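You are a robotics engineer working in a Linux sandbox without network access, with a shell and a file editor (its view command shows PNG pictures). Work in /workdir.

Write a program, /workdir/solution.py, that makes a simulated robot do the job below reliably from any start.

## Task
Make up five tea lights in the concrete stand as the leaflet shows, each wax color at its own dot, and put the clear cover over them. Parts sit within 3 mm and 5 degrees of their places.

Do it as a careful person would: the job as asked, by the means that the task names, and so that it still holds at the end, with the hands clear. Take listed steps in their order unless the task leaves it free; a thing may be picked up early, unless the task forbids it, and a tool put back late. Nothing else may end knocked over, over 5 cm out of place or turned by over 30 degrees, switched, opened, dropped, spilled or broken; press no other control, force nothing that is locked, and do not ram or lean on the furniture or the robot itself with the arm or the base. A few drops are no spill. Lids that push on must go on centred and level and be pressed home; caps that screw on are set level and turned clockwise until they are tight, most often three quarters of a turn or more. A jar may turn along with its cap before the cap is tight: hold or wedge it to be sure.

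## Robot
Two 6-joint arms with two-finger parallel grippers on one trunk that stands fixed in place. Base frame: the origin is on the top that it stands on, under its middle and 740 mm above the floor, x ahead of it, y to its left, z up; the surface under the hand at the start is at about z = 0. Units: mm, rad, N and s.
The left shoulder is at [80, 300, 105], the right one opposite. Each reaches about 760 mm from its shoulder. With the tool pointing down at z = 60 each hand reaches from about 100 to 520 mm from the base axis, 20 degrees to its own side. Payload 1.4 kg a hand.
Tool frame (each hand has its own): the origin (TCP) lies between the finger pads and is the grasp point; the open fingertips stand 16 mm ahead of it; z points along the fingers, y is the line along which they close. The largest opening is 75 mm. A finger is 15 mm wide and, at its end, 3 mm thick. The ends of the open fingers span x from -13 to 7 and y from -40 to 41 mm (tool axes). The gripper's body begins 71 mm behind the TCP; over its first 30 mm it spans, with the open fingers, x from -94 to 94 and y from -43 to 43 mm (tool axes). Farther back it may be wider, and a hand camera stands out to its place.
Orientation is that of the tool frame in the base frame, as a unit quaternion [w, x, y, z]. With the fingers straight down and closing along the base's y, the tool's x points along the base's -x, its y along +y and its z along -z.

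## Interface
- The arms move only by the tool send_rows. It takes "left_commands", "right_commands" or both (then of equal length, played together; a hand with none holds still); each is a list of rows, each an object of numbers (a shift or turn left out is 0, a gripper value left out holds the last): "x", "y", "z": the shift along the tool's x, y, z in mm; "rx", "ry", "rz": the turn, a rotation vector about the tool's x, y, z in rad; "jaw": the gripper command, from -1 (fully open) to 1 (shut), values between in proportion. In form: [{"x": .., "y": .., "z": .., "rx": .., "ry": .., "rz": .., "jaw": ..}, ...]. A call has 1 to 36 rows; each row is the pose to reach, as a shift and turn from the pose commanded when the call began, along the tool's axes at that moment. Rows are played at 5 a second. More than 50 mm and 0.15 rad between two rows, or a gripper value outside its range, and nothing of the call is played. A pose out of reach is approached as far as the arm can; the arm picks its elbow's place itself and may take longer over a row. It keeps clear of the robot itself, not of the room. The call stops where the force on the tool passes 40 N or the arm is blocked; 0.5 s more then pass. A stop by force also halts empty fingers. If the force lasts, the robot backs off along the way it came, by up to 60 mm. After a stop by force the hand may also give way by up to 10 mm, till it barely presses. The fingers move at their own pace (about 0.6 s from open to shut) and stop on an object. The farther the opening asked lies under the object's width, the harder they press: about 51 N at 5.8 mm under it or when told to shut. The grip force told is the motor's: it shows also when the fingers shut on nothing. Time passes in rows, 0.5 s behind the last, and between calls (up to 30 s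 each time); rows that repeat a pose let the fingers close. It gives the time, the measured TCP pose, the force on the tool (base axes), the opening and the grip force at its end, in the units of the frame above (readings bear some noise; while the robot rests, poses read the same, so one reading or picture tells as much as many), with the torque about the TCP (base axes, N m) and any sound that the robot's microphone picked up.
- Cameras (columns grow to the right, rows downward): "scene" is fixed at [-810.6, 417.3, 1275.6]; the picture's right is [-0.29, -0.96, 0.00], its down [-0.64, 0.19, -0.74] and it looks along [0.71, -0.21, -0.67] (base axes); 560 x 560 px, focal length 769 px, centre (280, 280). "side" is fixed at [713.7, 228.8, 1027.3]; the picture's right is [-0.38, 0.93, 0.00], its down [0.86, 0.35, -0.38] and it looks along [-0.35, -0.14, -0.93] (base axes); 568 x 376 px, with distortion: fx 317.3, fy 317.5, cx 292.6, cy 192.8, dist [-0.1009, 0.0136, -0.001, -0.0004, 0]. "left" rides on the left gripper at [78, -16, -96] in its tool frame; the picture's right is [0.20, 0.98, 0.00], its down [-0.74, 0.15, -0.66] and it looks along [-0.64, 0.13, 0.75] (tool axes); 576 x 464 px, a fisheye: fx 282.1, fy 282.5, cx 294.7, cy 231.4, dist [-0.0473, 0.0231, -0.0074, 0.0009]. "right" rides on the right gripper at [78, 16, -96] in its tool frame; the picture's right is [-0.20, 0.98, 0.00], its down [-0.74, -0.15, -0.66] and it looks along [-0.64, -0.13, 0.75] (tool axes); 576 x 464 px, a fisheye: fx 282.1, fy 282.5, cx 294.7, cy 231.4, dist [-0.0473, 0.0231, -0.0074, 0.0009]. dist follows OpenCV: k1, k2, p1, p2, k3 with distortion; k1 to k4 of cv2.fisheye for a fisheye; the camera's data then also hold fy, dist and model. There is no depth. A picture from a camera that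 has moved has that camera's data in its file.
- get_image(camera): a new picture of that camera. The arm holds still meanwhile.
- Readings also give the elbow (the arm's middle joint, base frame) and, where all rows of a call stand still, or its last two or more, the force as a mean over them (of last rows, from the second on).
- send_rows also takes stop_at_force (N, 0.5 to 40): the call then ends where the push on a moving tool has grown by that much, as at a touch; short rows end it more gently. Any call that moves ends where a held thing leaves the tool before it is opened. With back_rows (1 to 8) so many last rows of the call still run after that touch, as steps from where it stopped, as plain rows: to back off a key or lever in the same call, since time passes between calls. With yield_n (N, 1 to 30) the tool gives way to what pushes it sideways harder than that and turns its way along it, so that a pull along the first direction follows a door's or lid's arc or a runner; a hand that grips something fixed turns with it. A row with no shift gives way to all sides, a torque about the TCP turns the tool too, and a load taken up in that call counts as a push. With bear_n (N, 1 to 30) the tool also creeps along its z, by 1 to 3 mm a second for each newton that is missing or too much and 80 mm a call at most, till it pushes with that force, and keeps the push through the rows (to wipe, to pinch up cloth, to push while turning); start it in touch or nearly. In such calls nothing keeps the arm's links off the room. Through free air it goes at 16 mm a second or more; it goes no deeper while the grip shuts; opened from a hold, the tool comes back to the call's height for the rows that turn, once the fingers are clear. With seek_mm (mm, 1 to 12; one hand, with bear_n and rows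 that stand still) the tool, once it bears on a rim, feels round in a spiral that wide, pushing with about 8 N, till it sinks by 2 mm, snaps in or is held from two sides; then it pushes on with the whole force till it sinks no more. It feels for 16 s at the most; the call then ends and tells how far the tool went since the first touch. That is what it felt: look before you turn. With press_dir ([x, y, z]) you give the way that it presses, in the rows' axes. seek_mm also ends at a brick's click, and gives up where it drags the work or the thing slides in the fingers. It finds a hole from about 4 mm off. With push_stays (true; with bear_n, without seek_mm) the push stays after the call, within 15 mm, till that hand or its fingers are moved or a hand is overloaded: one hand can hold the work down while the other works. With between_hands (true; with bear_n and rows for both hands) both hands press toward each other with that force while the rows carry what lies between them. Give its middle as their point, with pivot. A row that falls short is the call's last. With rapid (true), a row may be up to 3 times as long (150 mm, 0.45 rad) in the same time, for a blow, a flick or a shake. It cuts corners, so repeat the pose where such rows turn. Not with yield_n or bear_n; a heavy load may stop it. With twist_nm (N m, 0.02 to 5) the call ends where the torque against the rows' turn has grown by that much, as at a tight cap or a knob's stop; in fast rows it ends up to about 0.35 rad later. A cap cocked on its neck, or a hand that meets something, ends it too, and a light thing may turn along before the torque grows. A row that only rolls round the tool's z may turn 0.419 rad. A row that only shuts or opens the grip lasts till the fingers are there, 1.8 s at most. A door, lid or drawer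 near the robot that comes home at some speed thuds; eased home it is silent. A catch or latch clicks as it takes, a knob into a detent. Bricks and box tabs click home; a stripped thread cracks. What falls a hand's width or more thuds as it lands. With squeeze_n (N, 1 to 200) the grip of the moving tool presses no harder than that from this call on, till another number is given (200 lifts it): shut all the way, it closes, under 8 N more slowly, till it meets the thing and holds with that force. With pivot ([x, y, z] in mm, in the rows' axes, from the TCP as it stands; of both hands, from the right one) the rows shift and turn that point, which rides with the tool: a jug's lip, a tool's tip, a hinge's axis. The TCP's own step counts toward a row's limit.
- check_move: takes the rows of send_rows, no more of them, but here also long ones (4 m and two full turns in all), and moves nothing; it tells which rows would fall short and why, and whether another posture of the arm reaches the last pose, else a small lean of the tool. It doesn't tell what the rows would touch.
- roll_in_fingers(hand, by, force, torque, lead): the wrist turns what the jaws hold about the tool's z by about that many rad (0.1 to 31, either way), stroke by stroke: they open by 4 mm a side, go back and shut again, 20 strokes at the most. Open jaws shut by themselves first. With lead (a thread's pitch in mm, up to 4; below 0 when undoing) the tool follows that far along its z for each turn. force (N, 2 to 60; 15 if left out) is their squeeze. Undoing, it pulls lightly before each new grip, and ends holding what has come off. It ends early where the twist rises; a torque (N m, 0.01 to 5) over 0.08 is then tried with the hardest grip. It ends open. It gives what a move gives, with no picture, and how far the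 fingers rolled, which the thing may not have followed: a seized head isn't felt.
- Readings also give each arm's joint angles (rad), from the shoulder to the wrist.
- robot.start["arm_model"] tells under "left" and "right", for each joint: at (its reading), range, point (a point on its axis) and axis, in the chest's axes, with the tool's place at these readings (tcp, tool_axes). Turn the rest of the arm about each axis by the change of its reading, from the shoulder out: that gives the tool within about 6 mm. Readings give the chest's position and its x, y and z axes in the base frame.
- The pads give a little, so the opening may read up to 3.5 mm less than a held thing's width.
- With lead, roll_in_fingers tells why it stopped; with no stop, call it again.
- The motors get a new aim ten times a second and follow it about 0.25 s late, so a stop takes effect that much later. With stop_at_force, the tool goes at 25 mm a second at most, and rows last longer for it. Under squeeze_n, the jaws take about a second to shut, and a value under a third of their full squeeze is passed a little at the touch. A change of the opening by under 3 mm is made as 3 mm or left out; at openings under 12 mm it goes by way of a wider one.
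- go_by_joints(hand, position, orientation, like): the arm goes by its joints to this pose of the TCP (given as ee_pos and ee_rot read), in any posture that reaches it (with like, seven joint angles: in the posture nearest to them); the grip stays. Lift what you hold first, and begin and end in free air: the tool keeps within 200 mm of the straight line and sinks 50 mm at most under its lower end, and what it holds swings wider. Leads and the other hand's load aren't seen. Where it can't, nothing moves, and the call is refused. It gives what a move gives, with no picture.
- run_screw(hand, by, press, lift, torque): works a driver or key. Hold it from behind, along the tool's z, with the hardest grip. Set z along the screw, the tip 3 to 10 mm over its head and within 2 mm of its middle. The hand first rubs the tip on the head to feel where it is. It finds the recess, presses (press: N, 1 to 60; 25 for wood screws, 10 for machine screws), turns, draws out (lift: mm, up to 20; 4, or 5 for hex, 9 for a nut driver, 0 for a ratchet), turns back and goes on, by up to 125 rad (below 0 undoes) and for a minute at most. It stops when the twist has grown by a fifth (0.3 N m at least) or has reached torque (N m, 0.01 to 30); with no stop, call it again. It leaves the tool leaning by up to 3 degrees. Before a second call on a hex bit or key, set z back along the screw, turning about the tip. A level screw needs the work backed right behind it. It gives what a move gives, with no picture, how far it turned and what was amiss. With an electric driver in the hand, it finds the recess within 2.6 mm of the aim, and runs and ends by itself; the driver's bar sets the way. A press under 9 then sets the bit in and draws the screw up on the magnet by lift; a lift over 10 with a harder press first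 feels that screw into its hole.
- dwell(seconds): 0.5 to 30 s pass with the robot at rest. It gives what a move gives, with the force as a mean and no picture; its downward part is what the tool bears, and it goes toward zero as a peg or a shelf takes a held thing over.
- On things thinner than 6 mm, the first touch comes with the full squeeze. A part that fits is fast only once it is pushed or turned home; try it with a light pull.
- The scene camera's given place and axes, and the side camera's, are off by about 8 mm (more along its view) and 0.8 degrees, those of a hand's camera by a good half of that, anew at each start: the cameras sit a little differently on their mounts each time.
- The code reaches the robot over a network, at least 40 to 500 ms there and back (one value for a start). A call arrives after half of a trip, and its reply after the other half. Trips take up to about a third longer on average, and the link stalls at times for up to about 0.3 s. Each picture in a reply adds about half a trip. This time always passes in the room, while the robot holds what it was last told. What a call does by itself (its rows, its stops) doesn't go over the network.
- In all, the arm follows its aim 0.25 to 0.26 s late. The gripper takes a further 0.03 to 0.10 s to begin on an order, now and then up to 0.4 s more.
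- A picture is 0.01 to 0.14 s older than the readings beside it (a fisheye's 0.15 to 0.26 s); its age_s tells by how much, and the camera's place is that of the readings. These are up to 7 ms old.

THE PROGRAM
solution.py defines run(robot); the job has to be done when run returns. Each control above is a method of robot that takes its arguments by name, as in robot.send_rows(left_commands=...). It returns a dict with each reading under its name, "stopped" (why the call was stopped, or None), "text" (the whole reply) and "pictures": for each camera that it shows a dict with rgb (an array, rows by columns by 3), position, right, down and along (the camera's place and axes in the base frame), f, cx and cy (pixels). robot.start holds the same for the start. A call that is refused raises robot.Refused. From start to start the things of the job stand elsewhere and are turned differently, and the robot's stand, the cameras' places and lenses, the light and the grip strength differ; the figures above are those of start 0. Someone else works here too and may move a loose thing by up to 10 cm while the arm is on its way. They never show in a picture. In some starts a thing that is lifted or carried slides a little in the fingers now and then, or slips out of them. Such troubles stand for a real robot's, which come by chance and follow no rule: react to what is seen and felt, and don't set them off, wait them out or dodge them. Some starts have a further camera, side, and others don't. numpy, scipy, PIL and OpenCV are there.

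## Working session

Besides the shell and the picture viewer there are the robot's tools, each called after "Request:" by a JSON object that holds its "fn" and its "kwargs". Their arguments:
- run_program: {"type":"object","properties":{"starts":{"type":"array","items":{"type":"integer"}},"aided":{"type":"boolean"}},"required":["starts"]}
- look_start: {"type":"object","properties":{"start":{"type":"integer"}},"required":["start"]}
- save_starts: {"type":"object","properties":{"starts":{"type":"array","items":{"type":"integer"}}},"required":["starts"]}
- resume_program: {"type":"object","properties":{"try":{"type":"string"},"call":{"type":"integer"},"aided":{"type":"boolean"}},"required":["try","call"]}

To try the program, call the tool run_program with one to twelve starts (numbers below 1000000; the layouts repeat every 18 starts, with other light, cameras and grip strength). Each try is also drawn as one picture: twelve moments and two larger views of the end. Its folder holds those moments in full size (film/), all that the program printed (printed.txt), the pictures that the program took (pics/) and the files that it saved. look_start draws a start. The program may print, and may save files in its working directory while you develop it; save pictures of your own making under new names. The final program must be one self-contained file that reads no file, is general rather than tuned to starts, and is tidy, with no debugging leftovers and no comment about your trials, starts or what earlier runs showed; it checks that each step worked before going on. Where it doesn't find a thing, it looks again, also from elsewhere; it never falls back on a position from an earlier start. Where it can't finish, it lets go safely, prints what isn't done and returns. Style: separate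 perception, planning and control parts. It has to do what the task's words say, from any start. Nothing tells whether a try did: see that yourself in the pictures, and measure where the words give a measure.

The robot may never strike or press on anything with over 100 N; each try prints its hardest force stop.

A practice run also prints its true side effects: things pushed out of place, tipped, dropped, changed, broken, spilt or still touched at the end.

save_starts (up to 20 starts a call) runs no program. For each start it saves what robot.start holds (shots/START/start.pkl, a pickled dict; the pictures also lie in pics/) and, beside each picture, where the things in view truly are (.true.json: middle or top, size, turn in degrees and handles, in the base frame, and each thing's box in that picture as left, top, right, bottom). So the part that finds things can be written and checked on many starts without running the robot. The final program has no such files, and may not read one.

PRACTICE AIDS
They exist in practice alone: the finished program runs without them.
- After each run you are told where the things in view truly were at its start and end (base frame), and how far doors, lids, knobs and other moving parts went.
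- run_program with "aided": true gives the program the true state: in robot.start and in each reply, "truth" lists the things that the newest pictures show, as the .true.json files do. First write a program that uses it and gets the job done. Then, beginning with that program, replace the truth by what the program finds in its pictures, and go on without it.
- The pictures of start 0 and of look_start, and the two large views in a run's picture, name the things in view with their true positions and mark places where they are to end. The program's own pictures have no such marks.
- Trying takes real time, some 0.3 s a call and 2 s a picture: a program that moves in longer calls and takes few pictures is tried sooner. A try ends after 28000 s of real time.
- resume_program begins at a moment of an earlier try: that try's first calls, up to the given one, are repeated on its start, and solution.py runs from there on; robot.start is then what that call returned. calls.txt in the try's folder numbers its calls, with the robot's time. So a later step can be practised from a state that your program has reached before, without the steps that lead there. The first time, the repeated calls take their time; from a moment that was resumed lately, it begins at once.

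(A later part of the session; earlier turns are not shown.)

```bash
cd /workdir && ls && ls bak && cat src/s8_hand.py
```

```text
ba0.py
ba1.py
bak
base.py
boxpose.py
build.py
calib0.py
crop.py
ds.py
exp
fake.py
fingerfit.py
kin0.py
lay.py
layouts.pkl
leaf0.py
lg.py
mont.py
pics
plotlay.py
rect.py
runs
shots
solution.py
src
start0
tmp
c10
c11
c12
c13
c14
c15
c16
c17
c17pre
c5
c6
c7
c8
c9
src_ctx3
from s7_control import *  # dev
# ======================================================================================
# Control, part 2: one hand's skills, each checked by its camera
# ======================================================================================

TRAVEL_HEIGHT = 50.0  # nothing on the table stands this tall
SQUEEZE = {"cup": 8.0, "wick": 8.0, "wax": 8.0, "cover": 14.0}
HELD_OPENING = {"cup": (1.5, 8.0), "wick": (0.6, 3.5), "wax": (33.0, 37.5), "cover": (54.0, 60.0)}
OFF_CENTRE = {"cup": 2.8, "wick": 5.0, "wax": 2.8}  # the most in a pocket; a wick is still drawn home by its wax

PART_VIEWS = [(0.0, 0.0, 0.0), (-12.0, -15.0, 8.0), (-12.0, 15.0, 8.0)]  # shifts of the hand: ahead, to its left, up
COVER_VIEWS = [(-175.0, 65.0, 170.0), (-175.0, -65.0, 170.0),
               (-155.0, 80.0, 150.0), (-155.0, -80.0, 150.0)]  # the camera's places, from the cover


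class Hand:
    """Takes an arm to places, and picks and puts parts with it."""

    def __init__(self, robot, name, scene):
        self.robot, self.name, self.scene = robot, name, scene
        self.arm = Arm(robot, name, scene.estimate)
        self.load = None
        self.parked = False

    @property
    def held(self):
        """The pose of the load's foot in the tool frame."""
        return self.scene.estimate.seat(self.name) @ self.load.seen

    @property
    def foot(self):
        """The pose of the load's foot."""
        return self.arm.tool @ self.held

    @property
    def emptied(self):
        """Whether the load has left the fingers."""
        return self.load is not None and self.arm.opening < 0.6

    def carrying(self, pose):
        """The tool pose that has the load's foot at a pose."""
        return pose @ self.held.inverse()

    def space(self, opening=None):
        load = load_spheres(self.load.kind, self.held) if self.load else None
        return Space(self.scene, self.name, self.arm.opening if opening is None else opening, load)

    # ---- moving

    def go(self, pose, opening=None):
        space = self.space(opening)
        way = route(space, self.arm.tool, leant(space, pose))
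        if way is None:
            raise Setback(f"the {self.name} arm has no clear way")
        self.parked = False
        self.arm.travel(way, opening)

    def park(self):
        if not self.parked:
            self.go(rest_pose(self.scene.leaflet, self.name))
            self.parked = True

    def withdraw(self):
        """Draws the fingers back, or their load straight up, above all things. Near its base the arm edges out."""
        space, start = self.space(), self.arm.tool
        height = TRAVEL_HEIGHT + 3.0 - (self.foot.p if self.load else start([0.0, 0.0, FINGERTIP]))[2]
        angle, out = bearing(self.name, start.p)
        way = (UP if self.load else retreat(start)) + np.clip((125.0 - out) / 50.0, 0.0, 0.3) * heading(angle)
        if height > 4.0:
            rises = np.linspace(0.0, height, int(height / 13.0) + 2)[1:]
            self.arm.travel([leant(space, start.shifted(rise * way)) for rise in rises])

    # ---- looking

    def shoot(self):
        """Takes a picture, and another after a rest if the arm has moved since it was last read."""
        for _ in range(3):
            picture = self.robot.get_image(camera=self.name)["pictures"][self.name]
            if norm((self.arm.reading @ self.scene.estimate.mounts[self.name]).p - picture["position"]) < 2.6:
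                break
            print("swinging")  # dev
            self.arm.grip(None, rows=4)
        return self.scene.shot(self.name, picture, self.arm.opening)

    def look(self):
        """Takes a picture into the map. Returns the things that it shows at their places."""
        if self.emptied:
            raise Setback(f"the {self.load.kind} isn't in the fingers")
        shot = self.shoot()
        if self.load:
            self.load.follow(shot.view, self.scene.estimate.seat(self.name))
            self.load.hide(shot.view)
        return {thing for thing, verdict in self.scene.observe(shot).items() if verdict == FOUND}

    def sight(self, thing, trust=False):
        """Looks for a thing at its place; the stand may show by the parts in it. With `trust`, a poor view will do."""
        marks = {thing, *(part for part in self.scene.seated if not part.faint)} if thing.kind == "stand" else {thing}
        hold = self.load and self.load.seen
        if not (marks & self.look() or marks & self.look() or trust):
            thing.misses = GONE
        if thing.misses >= GONE:
            raise Setback(f"the {thing.kind} isn't seen where it was")
        if self.load and self.load.seen is not hold:
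            raise Setback(f"the {self.load.kind} has slid in the fingers")

    def line_up(self, thing, goal, within, sideways=True):
        """Corrects the hand till its camera shows it at goal(), a pose that goes by the thing."""
        for attempt in range(5):
            if not self.arm.glide(leant(self.space(), goal()), sideways or attempt > 0):
                raise Setback(f"the {self.name} hand met something on its way down")
            self.sight(thing, trust=thing.kind != "stand")
            if norm((self.arm.tool.p - goal().p) * [1.0, 1.0, 0.6]) < within * (1.0 + 0.2 * attempt):
                return

    # ---- picking

    def approach(self, thing, hold):
        """Brings the open fingers round a part on the table, or in the stand."""
        mark = thing.stand or thing
        tips = hold([0.0, 0.0, FINGERTIP])[2] - abs(hold.R[2, 1]) * OPEN_FOR[thing.kind] / 2

        def above(distance):
            return backed_off(hold.shifted(thing.place), distance)

        self.go(above(TRAVEL_HEIGHT - tips), OPEN_FOR[thing.kind])
        self.sight(mark, trust=len(thing.tried) > 2)
        self.line_up(mark, lambda: above(HEIGHT[thing.kind] + 5.0 - tips), 2.0)
        self.line_up(mark, lambda: above(0.0), 1.2, sideways=False)

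    def close_on(self, kind):
        """Shuts the fingers on a part. Returns whether they hold it; if not, they open again."""
        self.arm.grip(0.0, SQUEEZE[kind], rows=6)
        least, most = HELD_OPENING[kind]
        holds_well = least < self.arm.opening < most
        if not holds_well:
            self.arm.grip(OPEN_FOR[kind])
        return holds_well

    def grasp(self, thing):
        if not self.close_on(thing.kind):
            thing.misses = GONE
            raise Setback(f"the fingers didn't close on the {thing.kind}")

    def take_up(self, thing, pose):
        self.scene.take(thing)
        self.load = Load(thing.kind, self.scene.estimate.camera(self.name).pose.inverse() @ pose)
        self.withdraw()
        self.look()

    def pick(self, thing, hold):
        """Takes a round part from the table and lifts it."""
        if abs(hold.R[2, 1]) > 0.1:
            return self.pick_far(thing, hold)
        self.approach(thing, hold)
        self.grasp(thing)
        self.scene.estimate.loosen(thing, 2.0)
        self.sight(thing, trust=len(thing.tried) > 2)
        self.take_up(thing, on_table(*thing.place[:2]))

    def pick_far(self, cup, hold):
        """Tips a cup toward the robot with one finger on its rim, till its wall lies between the pads, and lifts it."""
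        self.approach(cup, hold)
        start, pull = hold.shifted(cup.place), tipping_pull(hold)
        self.scene.estimate.loosen(cup, 6.0)
        self.arm.travel([start.shifted(share * pull - TIPPING_DIP * UP) for share in (0.0, 1.0)], pace=0.04)
        self.grasp(cup)
        foot = [-2.0, np.sign(hold.R[2, 1]) * WALL, FINGERTIP - 7.0 + HEIGHT["cup"]]
        self.take_up(cup, self.arm.tool @ Pose(foot, tool_axes(0.0)))
        self.load.seen = self.load.fit(self.shoot().view, self.scene.estimate.seat(self.name), 6.0, 4.0).pose

    def measure_cover(self, cover, yaw):
        """Looks at the cover from beyond its corners, where its edges show, facing along it at a yaw."""
        self.scene.estimate.loosen(cover, 2.0)
        sightings, tool = 0, Pose(R=tool_axes(yaw)) @ Pose(-self.scene.estimate.seat(self.name).p)
        for eye in COVER_VIEWS:
            with suppress(Setback):
                self.go(tool.shifted(cover.place + turn(2, yaw) @ eye), FULL_OPENING)
                self.arm.glide(self.arm.tool)
                sightings += cover in self.look()
            if sightings == 2 or cover.misses >= GONE:
                break
        if not sightings or cover.misses >= GONE:
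            cover.misses = GONE
            raise Setback("the cover isn't seen where it was")

    def centre_over(self, cover, above):
        """Brings the open fingers to a pose, given in the cover's frame, over the very middle of its top."""
        self.go(cover.pose @ Pose(6.0 * UP) @ above)
        for _ in range(3):
            self.arm.glide(leant(self.space(), cover.pose @ above))
            expected = cover.place
            if self.scene.track_top(self.shoot(), cover) and norm(cover.place - expected) < 2.5:
                return
        if len(cover.tried) <= 2:
            cover.misses = GONE
            raise Setback("the cover isn't seen where it was")

    def pick_cover(self, cover, hold):
        """Takes the cover by its long walls and lifts it."""
        relative = on_table(0.0, 0.0, -cover.pose.yaw) @ hold
        self.measure_cover(cover, facing(hold))
        self.centre_over(cover, Pose(24.0 * UP) @ relative)
        if not self.arm.glide(cover.pose @ relative):
            raise Setback(f"the {self.name} hand met something on its way down")
        self.grasp(cover)
        tool = self.arm.tool
        middle = cover.place + tool.R[:, 1] * ((at_height(tool.p, 0.0) - cover.place) @ tool.R[:, 1])
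        self.take_up(cover, on_table(*middle[:2], cover.pose.yaw + wrap(facing(tool) - cover.pose.yaw, np.pi)))

    # ---- putting

    def release(self, opening):
        self.arm.grip(opening)
        self.load = None

    def put_down(self, pose):
        """Stands the load on the table."""
        thing = self.scene.carried
        self.go(self.carrying(pose.shifted(TRAVEL_HEIGHT * UP)))
        self.look()
        if self.scene.room(pose.p) < RADIUS.get(thing.kind, OUTLINE[1]):
            raise Setback(f"the spot for the {thing.kind} is taken")
        self.arm.glide(self.carrying(pose.shifted(8.0 * UP)))
        self.arm.glide(self.carrying(pose.shifted(0.5 * UP)), sideways=False)
        self.release(OPEN_FOR[thing.kind])
        self.scene.put(pose)
        self.withdraw()
        self.look()

    def lowest(self):
        """How low the load's foot is taken in the stand. Fingers round a wax blank don't fit into its cup."""
        kind, tips = self.load.kind, self.arm.tool(FINGER)[:, 2].min() - self.foot.p[2]
        return max(RELEASE_HEIGHT[kind], FLOOR + HEIGHT["cup"] + 2.0 - tips if kind == "wax" else 0.0)

    def put_in(self, pocket, yaw):
        """Lowers a round load into a pocket of the stand."""
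        scene, kind, stand = self.scene, self.load.kind, self.scene.stand

        def over(height):
            return self.carrying(Pose(scene.pocket(pocket) + height * UP, turn(2, yaw)))

        self.go(over(CARRY_HEIGHT[kind]))
        self.sight(stand)
        self.line_up(stand, lambda: over(AIM_HEIGHT[kind]), 0.8)
        self.line_up(stand, lambda: over(self.lowest()), 0.7 if kind == "wick" else 2.0, sideways=False)

    def put_cover(self, yaw):
        """Hooks one corner of the cover over the stand's block, draws it snug and lets the cover down level."""
        stand, spare = self.scene.stand, 1.0 + 2.0 * self.load.attempts

        def over(height, along=0.0, across=0.0, tilt=0.0):
            frame = on_table(*stand.place[:2], yaw + wrap(stand.pose.yaw - yaw, np.pi))
            return self.carrying(frame @ Pose((along, across, height), turn(0, -tilt)))

        self.go(over(CARRY_HEIGHT["cover"]))
        self.sight(stand)
        self.line_up(stand, lambda: over(CARRY_HEIGHT["cover"] - 4.0), 1.5)
        self.line_up(stand, lambda: over(AIM_HEIGHT["cover"], 2.5, 2.5, 0.07), 1.0)
        self.arm.push(over(13.0, spare, 3.0, 0.07), sideways=False)
        self.arm.push(over(12.5, -spare - 1.5, -3.0, 0.07))
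        self.look()
        self.arm.push(over(LEDGE - 1.5, -spare, -2.0))
        self.look()
        if self.foot.p[2] > LEDGE + 3.0:
            raise Setback("the cover doesn't go right down")

    def dropped_into(self, pocket):
        """Whether the load has left the fingers right over a pocket."""
        self.arm.grip(None)
        over = self.scene.one("stand") and norm((self.foot.p - self.scene.middle(pocket))[:2]) < 12.0
        return over and self.emptied

    def sees_seated(self, part, pocket):
        """Whether the camera shows a round part seated in its pocket, from above it or from either side behind."""
        start = self.arm.tool
        for shift in PART_VIEWS:
            if any(shift):
                with suppress(Setback):
                    self.go(start.shifted(turn(2, facing(start)) @ shift), FULL_OPENING)
                    self.arm.glide(self.arm.tool)
            seen = part in self.look() and self.scene.one("stand")
            if seen and norm((part.place - self.scene.middle(pocket))[:2]) < OFF_CENTRE[part.kind]:
                return True
        return False

    def feels_seated(self, cover):
        """Whether the fingertips meet the cover's top at the height that it has when it is right down."""
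        axes, tip, top = self.arm.tool.R, np.array([-1.0, 0.0, FINGERTIP]), LEDGE + HEIGHT["cover"]

        def tips_at(height):
            return leant(self.space(), Pose(at_height(cover.place, height) - axes @ tip, axes))

        self.go(tips_at(top + 20.0))
        self.arm.grip(30.0)
        self.arm.glide(tips_at(top + 14.0))
        self.look()
        self.arm.push(tips_at(top - 5.0), sideways=False)
        felt = self.arm.tool(tip)[2]
        self.arm.travel([tips_at(top + 20.0)])
        print(f"felt {felt:.1f}")  # dev
        return abs(felt - top) < 3.0

    def leave(self, pocket, may_retake):
        """Lets go of the load in its place. Returns whether it sits well; if not, it may be taken out again."""
        load, thing = self.load, self.scene.carried
        hold = self.arm.tool.shifted((self.lowest() + 1.0 - SEAT_HEIGHT[load.kind]) * UP - self.foot.p)
        self.release(RELEASE_TO[load.kind])
        part = self.scene.seat(pocket)
        self.withdraw()
        if self.feels_seated(part) if pocket == ON_TOP else self.sees_seated(part, pocket):
            return True
        print(f"The {part.kind} doesn't seem to sit well in its place.")
        if may_retake:
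            self.approach(part, hold)
            if self.close_on(part.kind) or part.misses >= GONE:
                self.load = load
                self.scene.unseat(pocket, thing)
            self.withdraw()
        return False

    def recover(self):
        """After a setback: lets go of what hasn't been lifted, gives up a load that is lost, and gets clear."""
        self.arm.grip(None)
        if self.emptied:
            self.scene.lose(self.foot)
            self.load = None
        elif not self.load and self.arm.gripping:
            self.arm.grip(min(self.arm.opening + 12.0, FULL_OPENING))
        self.withdraw()
```

```bash
cd /workdir && cat src/s9_job.py && cat lg.py
```

```text
from s8_hand import *  # dev
# ======================================================================================
# The job
# ======================================================================================

PATIENCE = 12  # setbacks that each stage of the job may have
RETAKES = 2  # how often a part that sits badly is taken out of the stand again


class Job:
    def __init__(self, robot):
        start = robot.start
        estimate = Estimate({hand: read_pose(start, hand) for hand in HANDS},
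                            {hand: Camera(start["pictures"][hand]) for hand in HANDS})
        self.scene = Scene(start, estimate)
        self.hands = {hand: Hand(robot, hand, self.scene) for hand in HANDS}
        self.tries = Counter()
        self.unsure = set()  # kinds and pockets of the parts that were left in the stand but not seen to sit well

    def hand(self, name):
        """A hand to work with, with the other one out of its way."""
        self.hands[other(name)].park()
        return self.hands[name]

    def survey(self, interest, count):
        """Looks over the cells of interest with the cameras of the hands."""
        shots = []
        for name, poses in viewpoints(self.scene, HANDS, interest * self.scene.table, count).items():
            for pose in poses:
                hand = self.hands[name]
                try:
                    self.hand(name).go(pose, None if hand.load else FULL_OPENING)
                except Setback:
                    continue
                shots.append(hand.shoot())
                if hand.load:
                    hand.load.hide(shots[-1].view)
        self.scene.survey(shots)

    def find(self, kinds):
        """Searches for what the map lacks of some kinds: where it was missed, then all over the table."""
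        scene = self.scene
        for near, count in ((140.0, 4), (200.0, 6), (None, 22), (None, 12), (None, 12)):
            lacking = [kind for kind in kinds if scene.lacking(kind) > 0]
            missed = [thing for thing in scene.things if thing.kind in lacking and thing.misses >= GONE]
            if lacking and near is None:
                self.survey(0.4**scene.looks, count)
            elif missed:
                self.survey(np.any([norm(CELLS - thing.place) < near for thing in missed], 0) * 1.0, count)

    def fetch(self, kind):
        """Picks up the next part of a kind. Returns the hand, and the spot where it has to change its hold."""
        scene = self.scene
        self.find(["stand", kind])
        stand = scene.one("stand")
        choices = [(thing, pocket) for thing in scene.of_kind(kind) if stand for pocket in scene.pockets_for(thing)]
        if not choices:
            raise Setback(f"the next {kind} or its place isn't found")
        thing, pocket = min(choices, key=lambda pair: (self.tries[pair[0]] // 2, norm(pair[0].place - stand.place)))
        self.tries[thing] += 1
        transfer = plan_cover(scene, thing) if kind == "cover" else plan_transfer(scene, thing, pocket)
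        if transfer is None:
            self.survey((norm(CELLS - thing.place) < 80.0) * 1.0, 2)
            raise Setback(f"a {kind} is out of reach")
        hand = self.hand(transfer.hand)
        thing.tried.append((transfer.hand, transfer.hold))
        (hand.pick_cover if kind == "cover" else hand.pick)(thing, transfer.hold)
        return hand, transfer.spot

    def deliver(self, hand):
        """Puts a hand's load in its place. It stays in the hand if it can't get there or doesn't sit well."""
        scene, kind = self.scene, hand.load.kind
        hand.load.attempts += 1
        self.find(["stand"])
        for pocket in scene.pockets_for(scene.carried) if scene.one("stand") else []:
            yaw = plan_put(scene, hand.name, hand.held.inverse(), pocket)
            if yaw is not None:
                self.hand(hand.name)
                try:
                    hand.put_cover(yaw) if pocket == ON_TOP else hand.put_in(pocket, yaw)
                except Setback:
                    if not hand.dropped_into(pocket):
                        raise
                    print(f"The {kind} has slipped out over its place.")
                self.tries[kind, pocket] += 1
                self.unsure.add((kind, pocket))
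                if hand.leave(pocket, self.tries[kind, pocket] <= RETAKES) or hand.load:
                    self.unsure.remove((kind, pocket))
                return

    def set_down(self, hand, spot=None):
        self.hand(hand.name).put_down(plan_set_down(self.scene, hand.name, hand.held.inverse(), spot))

    def advance(self, kind):
        """Moves one part of a kind on: into its place, or to where it can be taken better."""
        hand, spot = next((hand for hand in self.hands.values() if hand.load), None), None
        if hand is None:
            hand, spot = self.fetch(kind)
        if spot is None and hand.load.attempts < 3:
            self.deliver(hand)
        if hand.load:
            self.set_down(hand, spot)

    def persist(self, step, done, patience):
        """Repeats a step till something is done, recovering from setbacks. Returns whether it got done."""
        setbacks, upset = 0, False
        for _ in range(4 * patience):
            try:
                for hand in self.hands.values() if upset else ():
                    hand.recover()
                upset = False
                if done() or setbacks > patience:
                    break
                step()
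            except Setback as setback:
                print(f"Setback: {setback}.")
                setbacks, upset = setbacks + 1, True
        return done()

    def at_rest(self):
        return all(hand.parked and not hand.load for hand in self.hands.values())

    def clear_hands(self):
        for hand in sorted(self.hands.values(), key=lambda hand: (not hand.load, hand.parked)):
            if hand.load:
                self.set_down(hand)
            hand.park()

    def run(self):
        scene = self.scene
        self.find(list(HEIGHT))
        for kind in (*LAYERS, "cover"):
            if not self.persist(lambda: self.advance(kind), lambda: not scene.pockets_without(kind), PATIENCE):
                break
        if not self.persist(self.clear_hands, self.at_rest, 3):
            print("Not done: the hands aren't back at rest.")
        for kind in (*LAYERS, "cover"):
            if scene.pockets_without(kind):
                print(f"Not done: {len(scene.pockets_without(kind))} x {kind} isn't in place.")
        for kind, pocket in self.unsure:
            print(f"Not confirmed: the {kind} at place {pocket} of the stand.")


def run(robot):
    Job(robot).run()
"""lg.py run [first last] : prints the log of a dev run ; lg.py run -p no... : pictures with beliefs"""
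from ds import *
from s9_job import *
def P(t): return Pose(*t)
def short(tag): return '/'.join(t for t in tag.split('/') if t not in ('play','shoot','<lambda>','fill','bring','find_all','stage','advance','fetch','deliver','move','travel','look','push','persist','line_up'))
def near(T,kind,p,col=None):
    c=[t for t in T if kind_of(t['name'])==kind]
    return min(c,key=lambda t:norm(np.array(t['centre'][:2])-p[:2])) if c else None
def show(run,a=0,b=10**9,only=None):
    s,log=load(run)
    for e in log[max(a-1,0):b]:
        r=e['reply']; B=e.get('after')
        if only and only not in e['tag']: continue
        if e['name']=='send_rows':
            h='left' if 'left_commands' in e['args'] else 'right'; rows=e['args'][h+'_commands']; T=P(B['tool'][h])
            print(e['no'],h[0],short(e['tag']),len(rows),np.array([rows[-1][k] for k in 'xyz']).round(1),'tcp',T.p.round(1),f"p{np.degrees(np.arccos(-T.R[2,2])):.0f} op {r[h+'_opening']} g {r[h+'_gripper_force']}",'F',r[h+'_wrist_force'],r['stopped'] or '')
        else: print(e['no'],'   PIC' if e['name']=='get_image' else e['name'],short(e['tag']))
def prior(log,no):
    return next(e['after'] for e in log[no-2::-1] if 'after' in e)
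def view_of(log,no,after=True):
    e=log[no-1]; (h,p),=e['reply']['pictures'].items(); B=e['after'] if after else prior(log,no)
    v=View(rgb(p),Camera(p).at(P(B['cam'][h]))); v.hide_gripper(P(B['tool'][h]),B['opening'][h]); return h,v,B
def pic(log,no,sc=1.,box=None,marks=True):
    h,v,B=view_of(log,no); im=cv2.resize(v.raw[...,::-1],None,fx=sc,fy=sc,interpolation=cv2.INTER_CUBIC); eye=v.camera.pose.p
    items=[(k,on_table(*x),(0,0,255) if m else (0,255,0)) for k,c,x,hi,m in B['things']]
    items+=[(k,P(T),(0,0,255) if m else (255,255,0)) for k,T,x,hi,m in B.get('seated',[]) if k!='wick']
    if B['load']: items.append((B['load'][0],v.camera.pose@P(B['load'][1]),(0,255,255)))
    for k,T,col in items if marks else []:
        o=stand_outline(T.local(eye),B['filled']) if k=='stand' else lines(np.roll(rectangle(OUTLINE,42),1,0),rectangle(OUTLINE,42),0,4.) if k=='cover' else part_outline(k,T.local(eye))
        pts=T(o.points); pts=pts[v.camera.pose.local(pts)[:,2]>0]
        for q in v.camera.project(pts): cv2.circle(im,tuple(np.round((q+.5)*sc-.5).astype(int)),0 if sc<2 else 1,col,-1)
    if box: im=im[int(box[1]*sc):int(box[3]*sc),int(box[0]*sc):int(box[2]*sc)].copy()
    cv2.putText(im,f"{no} {short(log[no-1]['tag'])}",(3,14),0,.45,(0,255,255)); return im
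def sheet(ims,cols,out='/workdir/tmp/m.png'):
    ims=list(ims)
    while len(ims)%cols: ims.append(ims[0]*0)
    cv2.imwrite(out,np.vstack([np.hstack(ims[i:i+cols]) for i in range(0,len(ims),cols)]))
def rundir(x): return x if '/' in x else f'/workdir/runs/{int(x.split("_")[0]):03d}_start{x.split("_")[1]}'
if __name__=='__main__':
    a=sys.argv[1:]; run=rundir(a[0])
    if len(a)>1 and a[1] in('-p','-z','-Z'):
        s,log=load(run); z=a[1]; nos=[int(n) for n in a[2:]]
        sheet([pic(log,n,*{'-p':(1.,None),'-z':(1.6,(120,70,480,330)),'-Z':(3.,(210,130,390,290))}[z]) for n in nos],min(3,len(nos)))
    elif len(a)>1 and not a[1].isdigit(): show(run,only=a[1])
    else: show(run,*map(int,a[1:]))
def moves(run):
    """true moves of things between the pictures that show them"""
    s,log=load(run); known=[]
    for no,r in [(0,s)]+[(e['no'],e['reply']) for e in log]:
        for t in r.get('truth',[]):
            k=kind_of(t['name']); c=np.array(t['centre'])
            if not k: continue
            if not any(n==t['name'] and norm(c-p)<2.5 for n,p in known):
                known.append((t['name'],c))
                if c[2]<HEIGHT[k]/2+1.5 and no: yield no,t
```

```bash
cd /workdir && python3 lg.py 34_181 535 640 | cut -c1-190; cat runs/034_start181/printed.txt | tail -40
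```

```text
535 r leave/release/grip 2 [0. 0. 0.] tcp [409.5 -51.1  52.8] p9 op 42.8 g 0.0 F [-1.3, -0.2, 0.1] 
536 r leave/withdraw 5 [  2.4  -0.3 -16.5] tcp [409.4 -51.4  65.3] p9 op 42.8 g 0.1 F [-0.9, 0.5, -1.1] 
537    PIC leave/sees_seated
538 r pick_cover/measure_cover/go 24 [  78.9 -151.9   15.4] tcp [243.9 -95.9  71.8] p0 op 74.8 g 0.1 F [0.2, -0.1, 1.5] 
539 r pick_cover/measure_cover/glide 13 [ 0.3  0.7 -2.3] tcp [244.4 -95.8  71.9] p0 op 74.8 g 0.0 F [-0.8, 0.6, 0.5] 
540    PIC pick_cover/measure_cover
541 r pick_cover/measure_cover/go 14 [   0.9 -126.3    1.6] tcp [ 255.3 -221.9   71.6] p0 op 74.8 g 0.2 F [-0.1, 0.5, 1.4] 
542 r pick_cover/measure_cover/glide 13 [-0.5  1.9 -1.6] tcp [ 255.5 -222.1   72.2] p1 op 74.8 g 0.0 F [0.8, -0.6, 0.3] 
543    PIC pick_cover/measure_cover
544 r pick_cover/measure_cover/go 17 [-21.7 140.6  22.5] tcp [264.7 -79.1  58.5] p0 op 74.8 g 0.1 F [2.9, 0.9, 5.8] 
545 r pick_cover/measure_cover/glide 13 [-0.9 -1.4 -8.6] tcp [264.4 -79.5  59. ] p0 op 74.8 g 0.0 F [2.8, 3.7, 0.2] 
546    PIC pick_cover/measure_cover
547 r pick_cover/centre_over/go 14 [-65.  -61.2 -10.9] tcp [ 335.1 -133.1   69.5] p3 op 74.8 g 0.0 F [-0.5, 0.1, 1.1] 
548 r pick_cover/centre_over/glide 13 [ 0.1 -0.1  5.8] tcp [ 335.1 -134.9   61.1] p3 op 74.8 g 0.0 F [-0.5, 0.3, -0.1] 
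549    PIC pick_cover/centre_over
550 r pick_cover/glide 13 [-1.8 -1.6 23.6] tcp [ 335.1 -136.4   37.9] p3 op 74.8 g 0.1 F [-0.7, 0.0, -0.1] 
551 r pick_cover/grasp/close_on/grip 6 [0. 0. 0.] tcp [ 335.1 -136.7   37.9] p3 op 57.7 g 15.5 F [-0.7, -1.1, 0.3] 
552 r pick_cover/take_up/withdraw 7 [  4.1   0.4 -53. ] tcp [ 336.3 -135.7   86.9] p3 op 57.7 g 16.4 F [1.1, -0.3, -1.0] 
553    PIC pick_cover/take_up
554 r put_cover/go 13 [14.  84.3  2.7] tcp [315.4 -55.6 105.2] p3 op 34.7 g 0.1 F [-4.6, -4.6, -2.4] stopped in row 10 (right hand): the held thing left the tool; the commanded pose is now t
555 r dropped_into/grip 2 [0. 0. 0.] tcp [316.1 -55.3 105.2] p3 op 19.9 g 0.0 F [-3.3, -2.1, -1.0] 
556 l recover/grip 2 [0. 0. 0.] tcp [185.4 456.7 171. ] p7 op 43.1 g 0.0 F [-0.1, 0.4, 0.0] 
557 r recover/grip 2 [0. 0. 0.] tcp [315.5 -55.6 104.7] p3 op 0.0 g 18.0 F [0.4, 1.3, 1.3] 
558 r find/survey/hand/park/go 15 [  62.5 -220.6  -58.3] tcp [ 260.2 -278.8  169.4] p7 op 0.0 g 18.0 F [4.4, -0.2, 3.3] 
559 l find/survey/go 29 [ 315.2 -300.    32.7] tcp [229.1   6.5 126.1] p6 op 75.0 g 0.1 F [-0.3, 1.7, -1.6] 
560    PIC find/survey
561 l find/survey/hand/park/go 29 [428.4 -33.1 -76.8] tcp [186.9 457.8 170.3] p7 op 75.0 g 0.1 F [1.3, 0.1, 0.6] 
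562 r find/survey/go 17 [-118.2  284.2   44.8] tcp [349.   17.9 141.3] p16 op 75.0 g 0.1 F [-1.7, -0.7, -0.5] 
563    PIC find/survey
564 r find/survey/go 26 [  75.3 -185.8  -26.5] tcp [ 215.  -128.3  114.3] p6 op 75.0 g 0.0 F [1.3, 0.3, 0.2] 
565    PIC find/survey
566 r find/survey/go 16 [-100.8  -69.4  -24.4] tcp [230.4  -7.8 126.2] p6 op 75.0 g 0.0 F [0.1, -1.6, -0.2] 
567    PIC find/survey
568 r pick_cover/measure_cover/go 18 [100.6 -66.4  45.8] tcp [ 241.8 -122.1   71. ] p1 op 75.0 g 0.0 F [-0.7, 0.0, 0.7] 
569 r pick_cover/measure_cover/glide 13 [-0.3  0.4 -1.4] tcp [ 242.3 -122.3   70.6] p1 op 75.0 g 0.1 F [0.7, -0.1, 1.1] 
570    PIC pick_cover/measure_cover
571 r pick_cover/measure_cover/go 14 [   6.2 -129.     0. ] tcp [ 238.7 -254.    72.5] p0 op 75.0 g 0.1 F [-0.3, 0.7, 0.3] 
572 r pick_cover/measure_cover/glide 13 [-0.  -0.2 -2.6] tcp [ 239.1 -254.1   72.4] p0 op 75.0 g 0.0 F [0.1, -0.7, 0.9] 
573    PIC pick_cover/measure_cover
574 r pick_cover/centre_over/go 16 [-88.3  78.8   3.2] tcp [ 327.4 -174.6   69.9] p3 op 75.0 g 0.0 F [-1.4, -0.3, 0.7] 
575 r pick_cover/centre_over/glide 13 [ 0.5 -0.1  6. ] tcp [ 324.3 -172.3   61.3] p3 op 75.0 g 0.1 F [-0.2, -0.1, 0.1] 
576    PIC pick_cover/centre_over
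577 r pick_cover/centre_over/glide 13 [-0.7 -4.3 -0.4] tcp [ 324.7 -176.7   61.5] p3 op 75.0 g 0.1 F [-1.1, 0.7, -0.4] 
578    PIC pick_cover/centre_over
579 r pick_cover/glide 13 [-1.8 -1.8 23.9] tcp [ 325.9 -178.4   37.8] p3 op 75.0 g 0.0 F [0.6, -0.2, -0.4] 
580 r pick_cover/grasp/close_on/grip 6 [0. 0. 0.] tcp [ 326.1 -178.1   37.9] p3 op 57.7 g 16.9 F [0.8, 0.9, 0.4] 
581 r pick_cover/take_up/withdraw 7 [  3.4   0.7 -53.1] tcp [ 326.7 -177.8   87.4] p3 op 57.7 g 16.4 F [0.5, -0.5, -2.5] 
582    PIC pick_cover/take_up
583 r put_cover/go 16 [  8.4 123.9   2.3] tcp [316.8 -54.7  91.2] p2 op 57.7 g 16.3 F [0.6, 0.0, 0.6] 
584    PIC put_cover/sight
585 r put_cover/glide 13 [0.  0.  3.7] tcp [315.  -52.9  85. ] p3 op 57.7 g 17.3 F [-3.2, -2.1, -1.8] 
586    PIC put_cover/sight
587 r put_cover/glide 13 [ 1.4  0.1 -0.9] tcp [314.6 -53.3  85. ] p3 op 57.7 g 16.6 F [0.2, -0.5, -1.3] 
588    PIC put_cover/sight
589 r put_cover/glide 13 [-4.7  5.  21. ] tcp [315.  -48.4  78.1] p4 op 57.7 g 16.4 F [-1.6, -1.7, 4.6] 
590 r dropped_into/grip 2 [0. 0. 0.] tcp [315.  -48.4  78.1] p4 op 57.7 g 16.4 F [-0.7, -1.0, 4.2] 
591 l recover/grip 2 [0. 0. 0.] tcp [186.1 457.2 170.6] p7 op 75.0 g 0.0 F [1.0, -0.4, -0.6] 
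592 r recover/grip 2 [0. 0. 0.] tcp [314.9 -48.5  78.1] p4 op 57.7 g 17.0 F [-0.8, -0.5, 4.2] 
593 r recover/withdraw 6 [  4.   -2.6 -26.2] tcp [315.2 -48.2  91.6] p4 op 57.7 g 16.6 F [-1.0, -0.7, -1.7] 
594 r put_cover/go 8 [-0.  -3.9  1.4] tcp [314.4 -52.5  89.8] p3 op 57.7 g 16.6 F [2.3, 1.2, 0.0] 
595    PIC put_cover/sight
596 r put_cover/glide 13 [-0.1 -0.2  3.9] tcp [315.  -54.   85.6] p3 op 57.7 g 16.7 F [-5.2, -3.7, -2.7] 
597    PIC put_cover/sight
598 r put_cover/glide 13 [-4.4  4.6 21.1] tcp [315.8 -48.   77.7] p4 op 57.7 g 16.4 F [1.5, 0.5, 5.9] 
599 r dropped_into/grip 2 [0. 0. 0.] tcp [315.8 -48.   77.7] p4 op 57.7 g 16.6 F [1.1, -0.3, 4.5] 
600 l recover/grip 2 [0. 0. 0.] tcp [186.1 457.2 170.7] p7 op 75.0 g 0.0 F [0.6, -0.4, -0.5] 
601 r recover/grip 2 [0. 0. 0.] tcp [315.7 -48.   77.6] p4 op 57.7 g 17.0 F [0.8, 0.9, 5.6] 
602 r recover/withdraw 6 [  3.7  -1.6 -26.5] tcp [315.8 -47.7  91.5] p4 op 57.7 g 17.1 F [-2.3, -0.9, -1.6] 
603 r put_cover/go 9 [ 0.7 -4.3  1.5] tcp [314.5 -52.1  89.9] p3 op 57.7 g 16.5 F [1.9, 1.9, -0.1] 
604    PIC put_cover/sight
605 r put_cover/glide 13 [ 0.1 -0.   3.9] tcp [314.4 -52.9  86.6] p3 op 57.7 g 16.8 F [0.5, -0.4, -1.1] 
606    PIC put_cover/sight
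607 r put_cover/glide 13 [-4.   5.1 22.1] tcp [315.  -47.7  77.7] p4 op 57.7 g 17.2 F [-0.7, -1.1, 4.5] 
608 r dropped_into/grip 2 [0. 0. 0.] tcp [315.  -47.7  77.7] p4 op 57.7 g 17.0 F [-0.7, -0.7, 4.8] 
609 l recover/grip 2 [0. 0. 0.] tcp [186.1 457.1 170.7] p7 op 75.0 g 0.2 F [1.0, 0.2, -0.6] 
610 r recover/grip 2 [0. 0. 0.] tcp [315.  -47.7  77.7] p4 op 57.7 g 16.3 F [-1.5, -1.3, 4.9] 
611 r recover/withdraw 6 [  4.1  -1.9 -26.5] tcp [315.6 -46.8  90. ] p4 op 57.7 g 16.6 F [-0.8, -1.0, -1.6] 
612 r set_down/put_down/go 17 [ -10.4 -128.1    9.7] tcp [ 325.8 -177.9   89.2] p3 op 57.7 g 16.2 F [0.1, 0.5, 0.2] 
613    PIC set_down/put_down
614 r set_down/put_down/glide 15 [-4.  -0.9 42. ] tcp [ 326.6 -177.3   45.9] p3 op 57.7 g 16.9 F [-0.3, 0.3, 0.4] 
615 r set_down/put_down/glide 13 [-0.  -0.5  7.4] tcp [ 325.8 -177.4   38.5] p3 op 57.7 g 16.9 F [-1.7, -0.7, -1.0] 
616 r set_down/put_down/release/grip 2 [0. 0. 0.] tcp [ 326.  -177.5   38.5] p3 op 74.8 g 0.0 F [-0.7, -0.1, 0.3] 
617 r set_down/put_down/withdraw 6 [  1.7   0.9 -30.5] tcp [ 326.2 -178.    67.2] p3 op 74.8 g 0.0 F [-4.2, -1.6, -1.3] 
618    PIC set_down/put_down
619 r pick_cover/measure_cover/go 14 [87.8 48.4  6.5] tcp [ 239.1 -128.7   73.1] p1 op 74.8 g 0.0 F [0.0, -0.1, 1.6] 
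620 r pick_cover/measure_cover/glide 13 [-1.3  0.9 -3.3] tcp [ 238.5 -128.1   73.9] p1 op 74.8 g 0.0 F [-0.5, -1.4, -0.5] 
621    PIC pick_cover/measure_cover
622 r pick_cover/measure_cover/go 14 [   2.8 -126.9    2.3] tcp [ 238.6 -256.1   71.9] p0 op 74.8 g 0.1 F [0.8, 0.1, 0.8] 
623 r pick_cover/measure_cover/glide 13 [-0.4  1.5 -2. ] tcp [ 239.  -255.7   72.3] p1 op 74.8 g 0.0 F [-0.4, -1.0, -1.1] 
624    PIC pick_cover/measure_cover
625 r pick_cover/measure_cover/go 17 [-22.6 140.6  24.2] tcp [ 258.7 -112.    58.6] p1 op 74.8 g 0.1 F [3.1, 1.9, 7.4] 
626 r pick_cover/measure_cover/glide 13 [-0.4  0.1 -8.7] tcp [ 258.4 -111.9   59.1] p1 op 74.8 g 0.0 F [-0.5, -0.7, -0.3] 
627    PIC pick_cover/measure_cover
628 r pick_cover/centre_over/go 14 [-65.2 -63.6 -11.4] tcp [ 325.8 -174.9   70.7] p3 op 74.8 g 0.1 F [-1.3, -0.7, 0.9] 
629 r pick_cover/centre_over/glide 13 [-0.3  0.2  6.3] tcp [ 325.5 -175.8   60.7] p3 op 74.8 g 0.2 F [0.9, -0.7, 0.4] 
630    PIC pick_cover/centre_over
631 r pick_cover/centre_over/glide 13 [-0.2 -4.7 -0.8] tcp [ 326.1 -180.2   61.9] p3 op 74.8 g 0.1 F [0.4, 0.8, 0.3] 
632    PIC pick_cover/centre_over
633 r pick_cover/glide 13 [-1.3 -1.1 23.8] tcp [ 324.9 -181.    38. ] p3 op 74.8 g 0.1 F [-0.9, -0.5, -0.1] 
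634 r pick_cover/grasp/close_on/grip 6 [0. 0. 0.] tcp [ 325.2 -180.7   38.3] p3 op 57.7 g 16.5 F [0.4, 0.7, 0.0] 
635 r pick_cover/take_up/withdraw 7 [  4.2   1.  -53.3] tcp [ 326.2 -180.5   91. ] p3 op 28.3 g 0.1 F [4.5, 0.7, 2.3] stopped in row 7 (right hand): the held thing left the tool; the command
636 l recover/grip 2 [0. 0. 0.] tcp [186.  457.  170.9] p7 op 75.0 g 0.0 F [-0.1, -0.4, 1.3] 
637 r recover/grip 2 [0. 0. 0.] tcp [ 325.6 -180.9   91.3] p3 op 0.0 g 27.8 F [2.2, 0.2, 0.6] 
638 r find/survey/hand/park/go 12 [ 73.9 -95.  -73.4] tcp [ 259.8 -279.   170.2] p7 op 0.0 g 27.3 F [1.3, 1.2, 0.5] 
639 l find/survey/go 35 [ 346.4 -385.4   21.3] tcp [275.1 -70.  140.7] p15 op 75.0 g 0.1 F [0.3, 1.9, -0.5] 
640    PIC find/survey
#50 Setback: the cup isn't seen where it was.
#129 The cup doesn't seem to sit well in its place.
#261 Setback: the cup has slid in the fingers.
#549 top 4.2 1.5
#555 Setback: the right arm was stopped on its way (stopped in row 10 (right hand): the held thing left the tool; the commanded pose is now the measured one).
#576 top 3.2 4.0
#578 top 3.0 1.5
#590 Setback: the right hand met something on its way down.
#599 Setback: the right hand met something on its way down.
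#608 Setback: the right hand met something on its way down.
#630 top 3.4 5.5
#632 top 2.9 0.5
#635 Setback: the right arm was stopped on its way (stopped in row 7 (right hand): the held thing left the tool; the commanded pose is now the measured one).
#653 Setback: the cover isn't seen where it was.
#672 Setback: the cover isn't seen where it was.
#691 Setback: the cover isn't seen where it was.
#710 Setback: the cover isn't seen where it was.
#729 Setback: the cover isn't seen where it was.
#748 Setback: the cover isn't seen where it was.
#767 Setback: the cover isn't seen where it was.
#786 Setback: the cover isn't seen where it was.
#790 Not done: 1 x cover isn't in place.
#790 [790 calls 1881s cpu 125s 333MB vm]
```

```bash
cd /workdir && python3 lg.py 34_181 -p 553 560 566 570 578 586 618 632 640 2>&1 | tail -3; ls runs/034_start181 runs/034_start181/film
```

```text
    e=log[no-1]; (h,p),=e['reply']['pictures'].items(); B=e['after'] if after else prior(log,no)
                 ^^^^^^
ValueError: not enough values to unpack (expected 1, got 0)
runs/034_start181:
calls.txt
film
film.png
pics
printed.txt
rec.pkl
solution.py

runs/034_start181/film:
00_0s.png
01_57s.png
02_97s.png
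03_188s.png
04_273s.png
05_424s.png
06_598s.png
07_873s.png
08_1024s.png
09_1267s.png
10_1482s.png
11_1759s.png
```

```bash
cd /workdir && python3 lg.py 34_181 -p 546 549 553 563 570 578 586 632 640 2>&1 | tail -3
```

```text
(no output)
```

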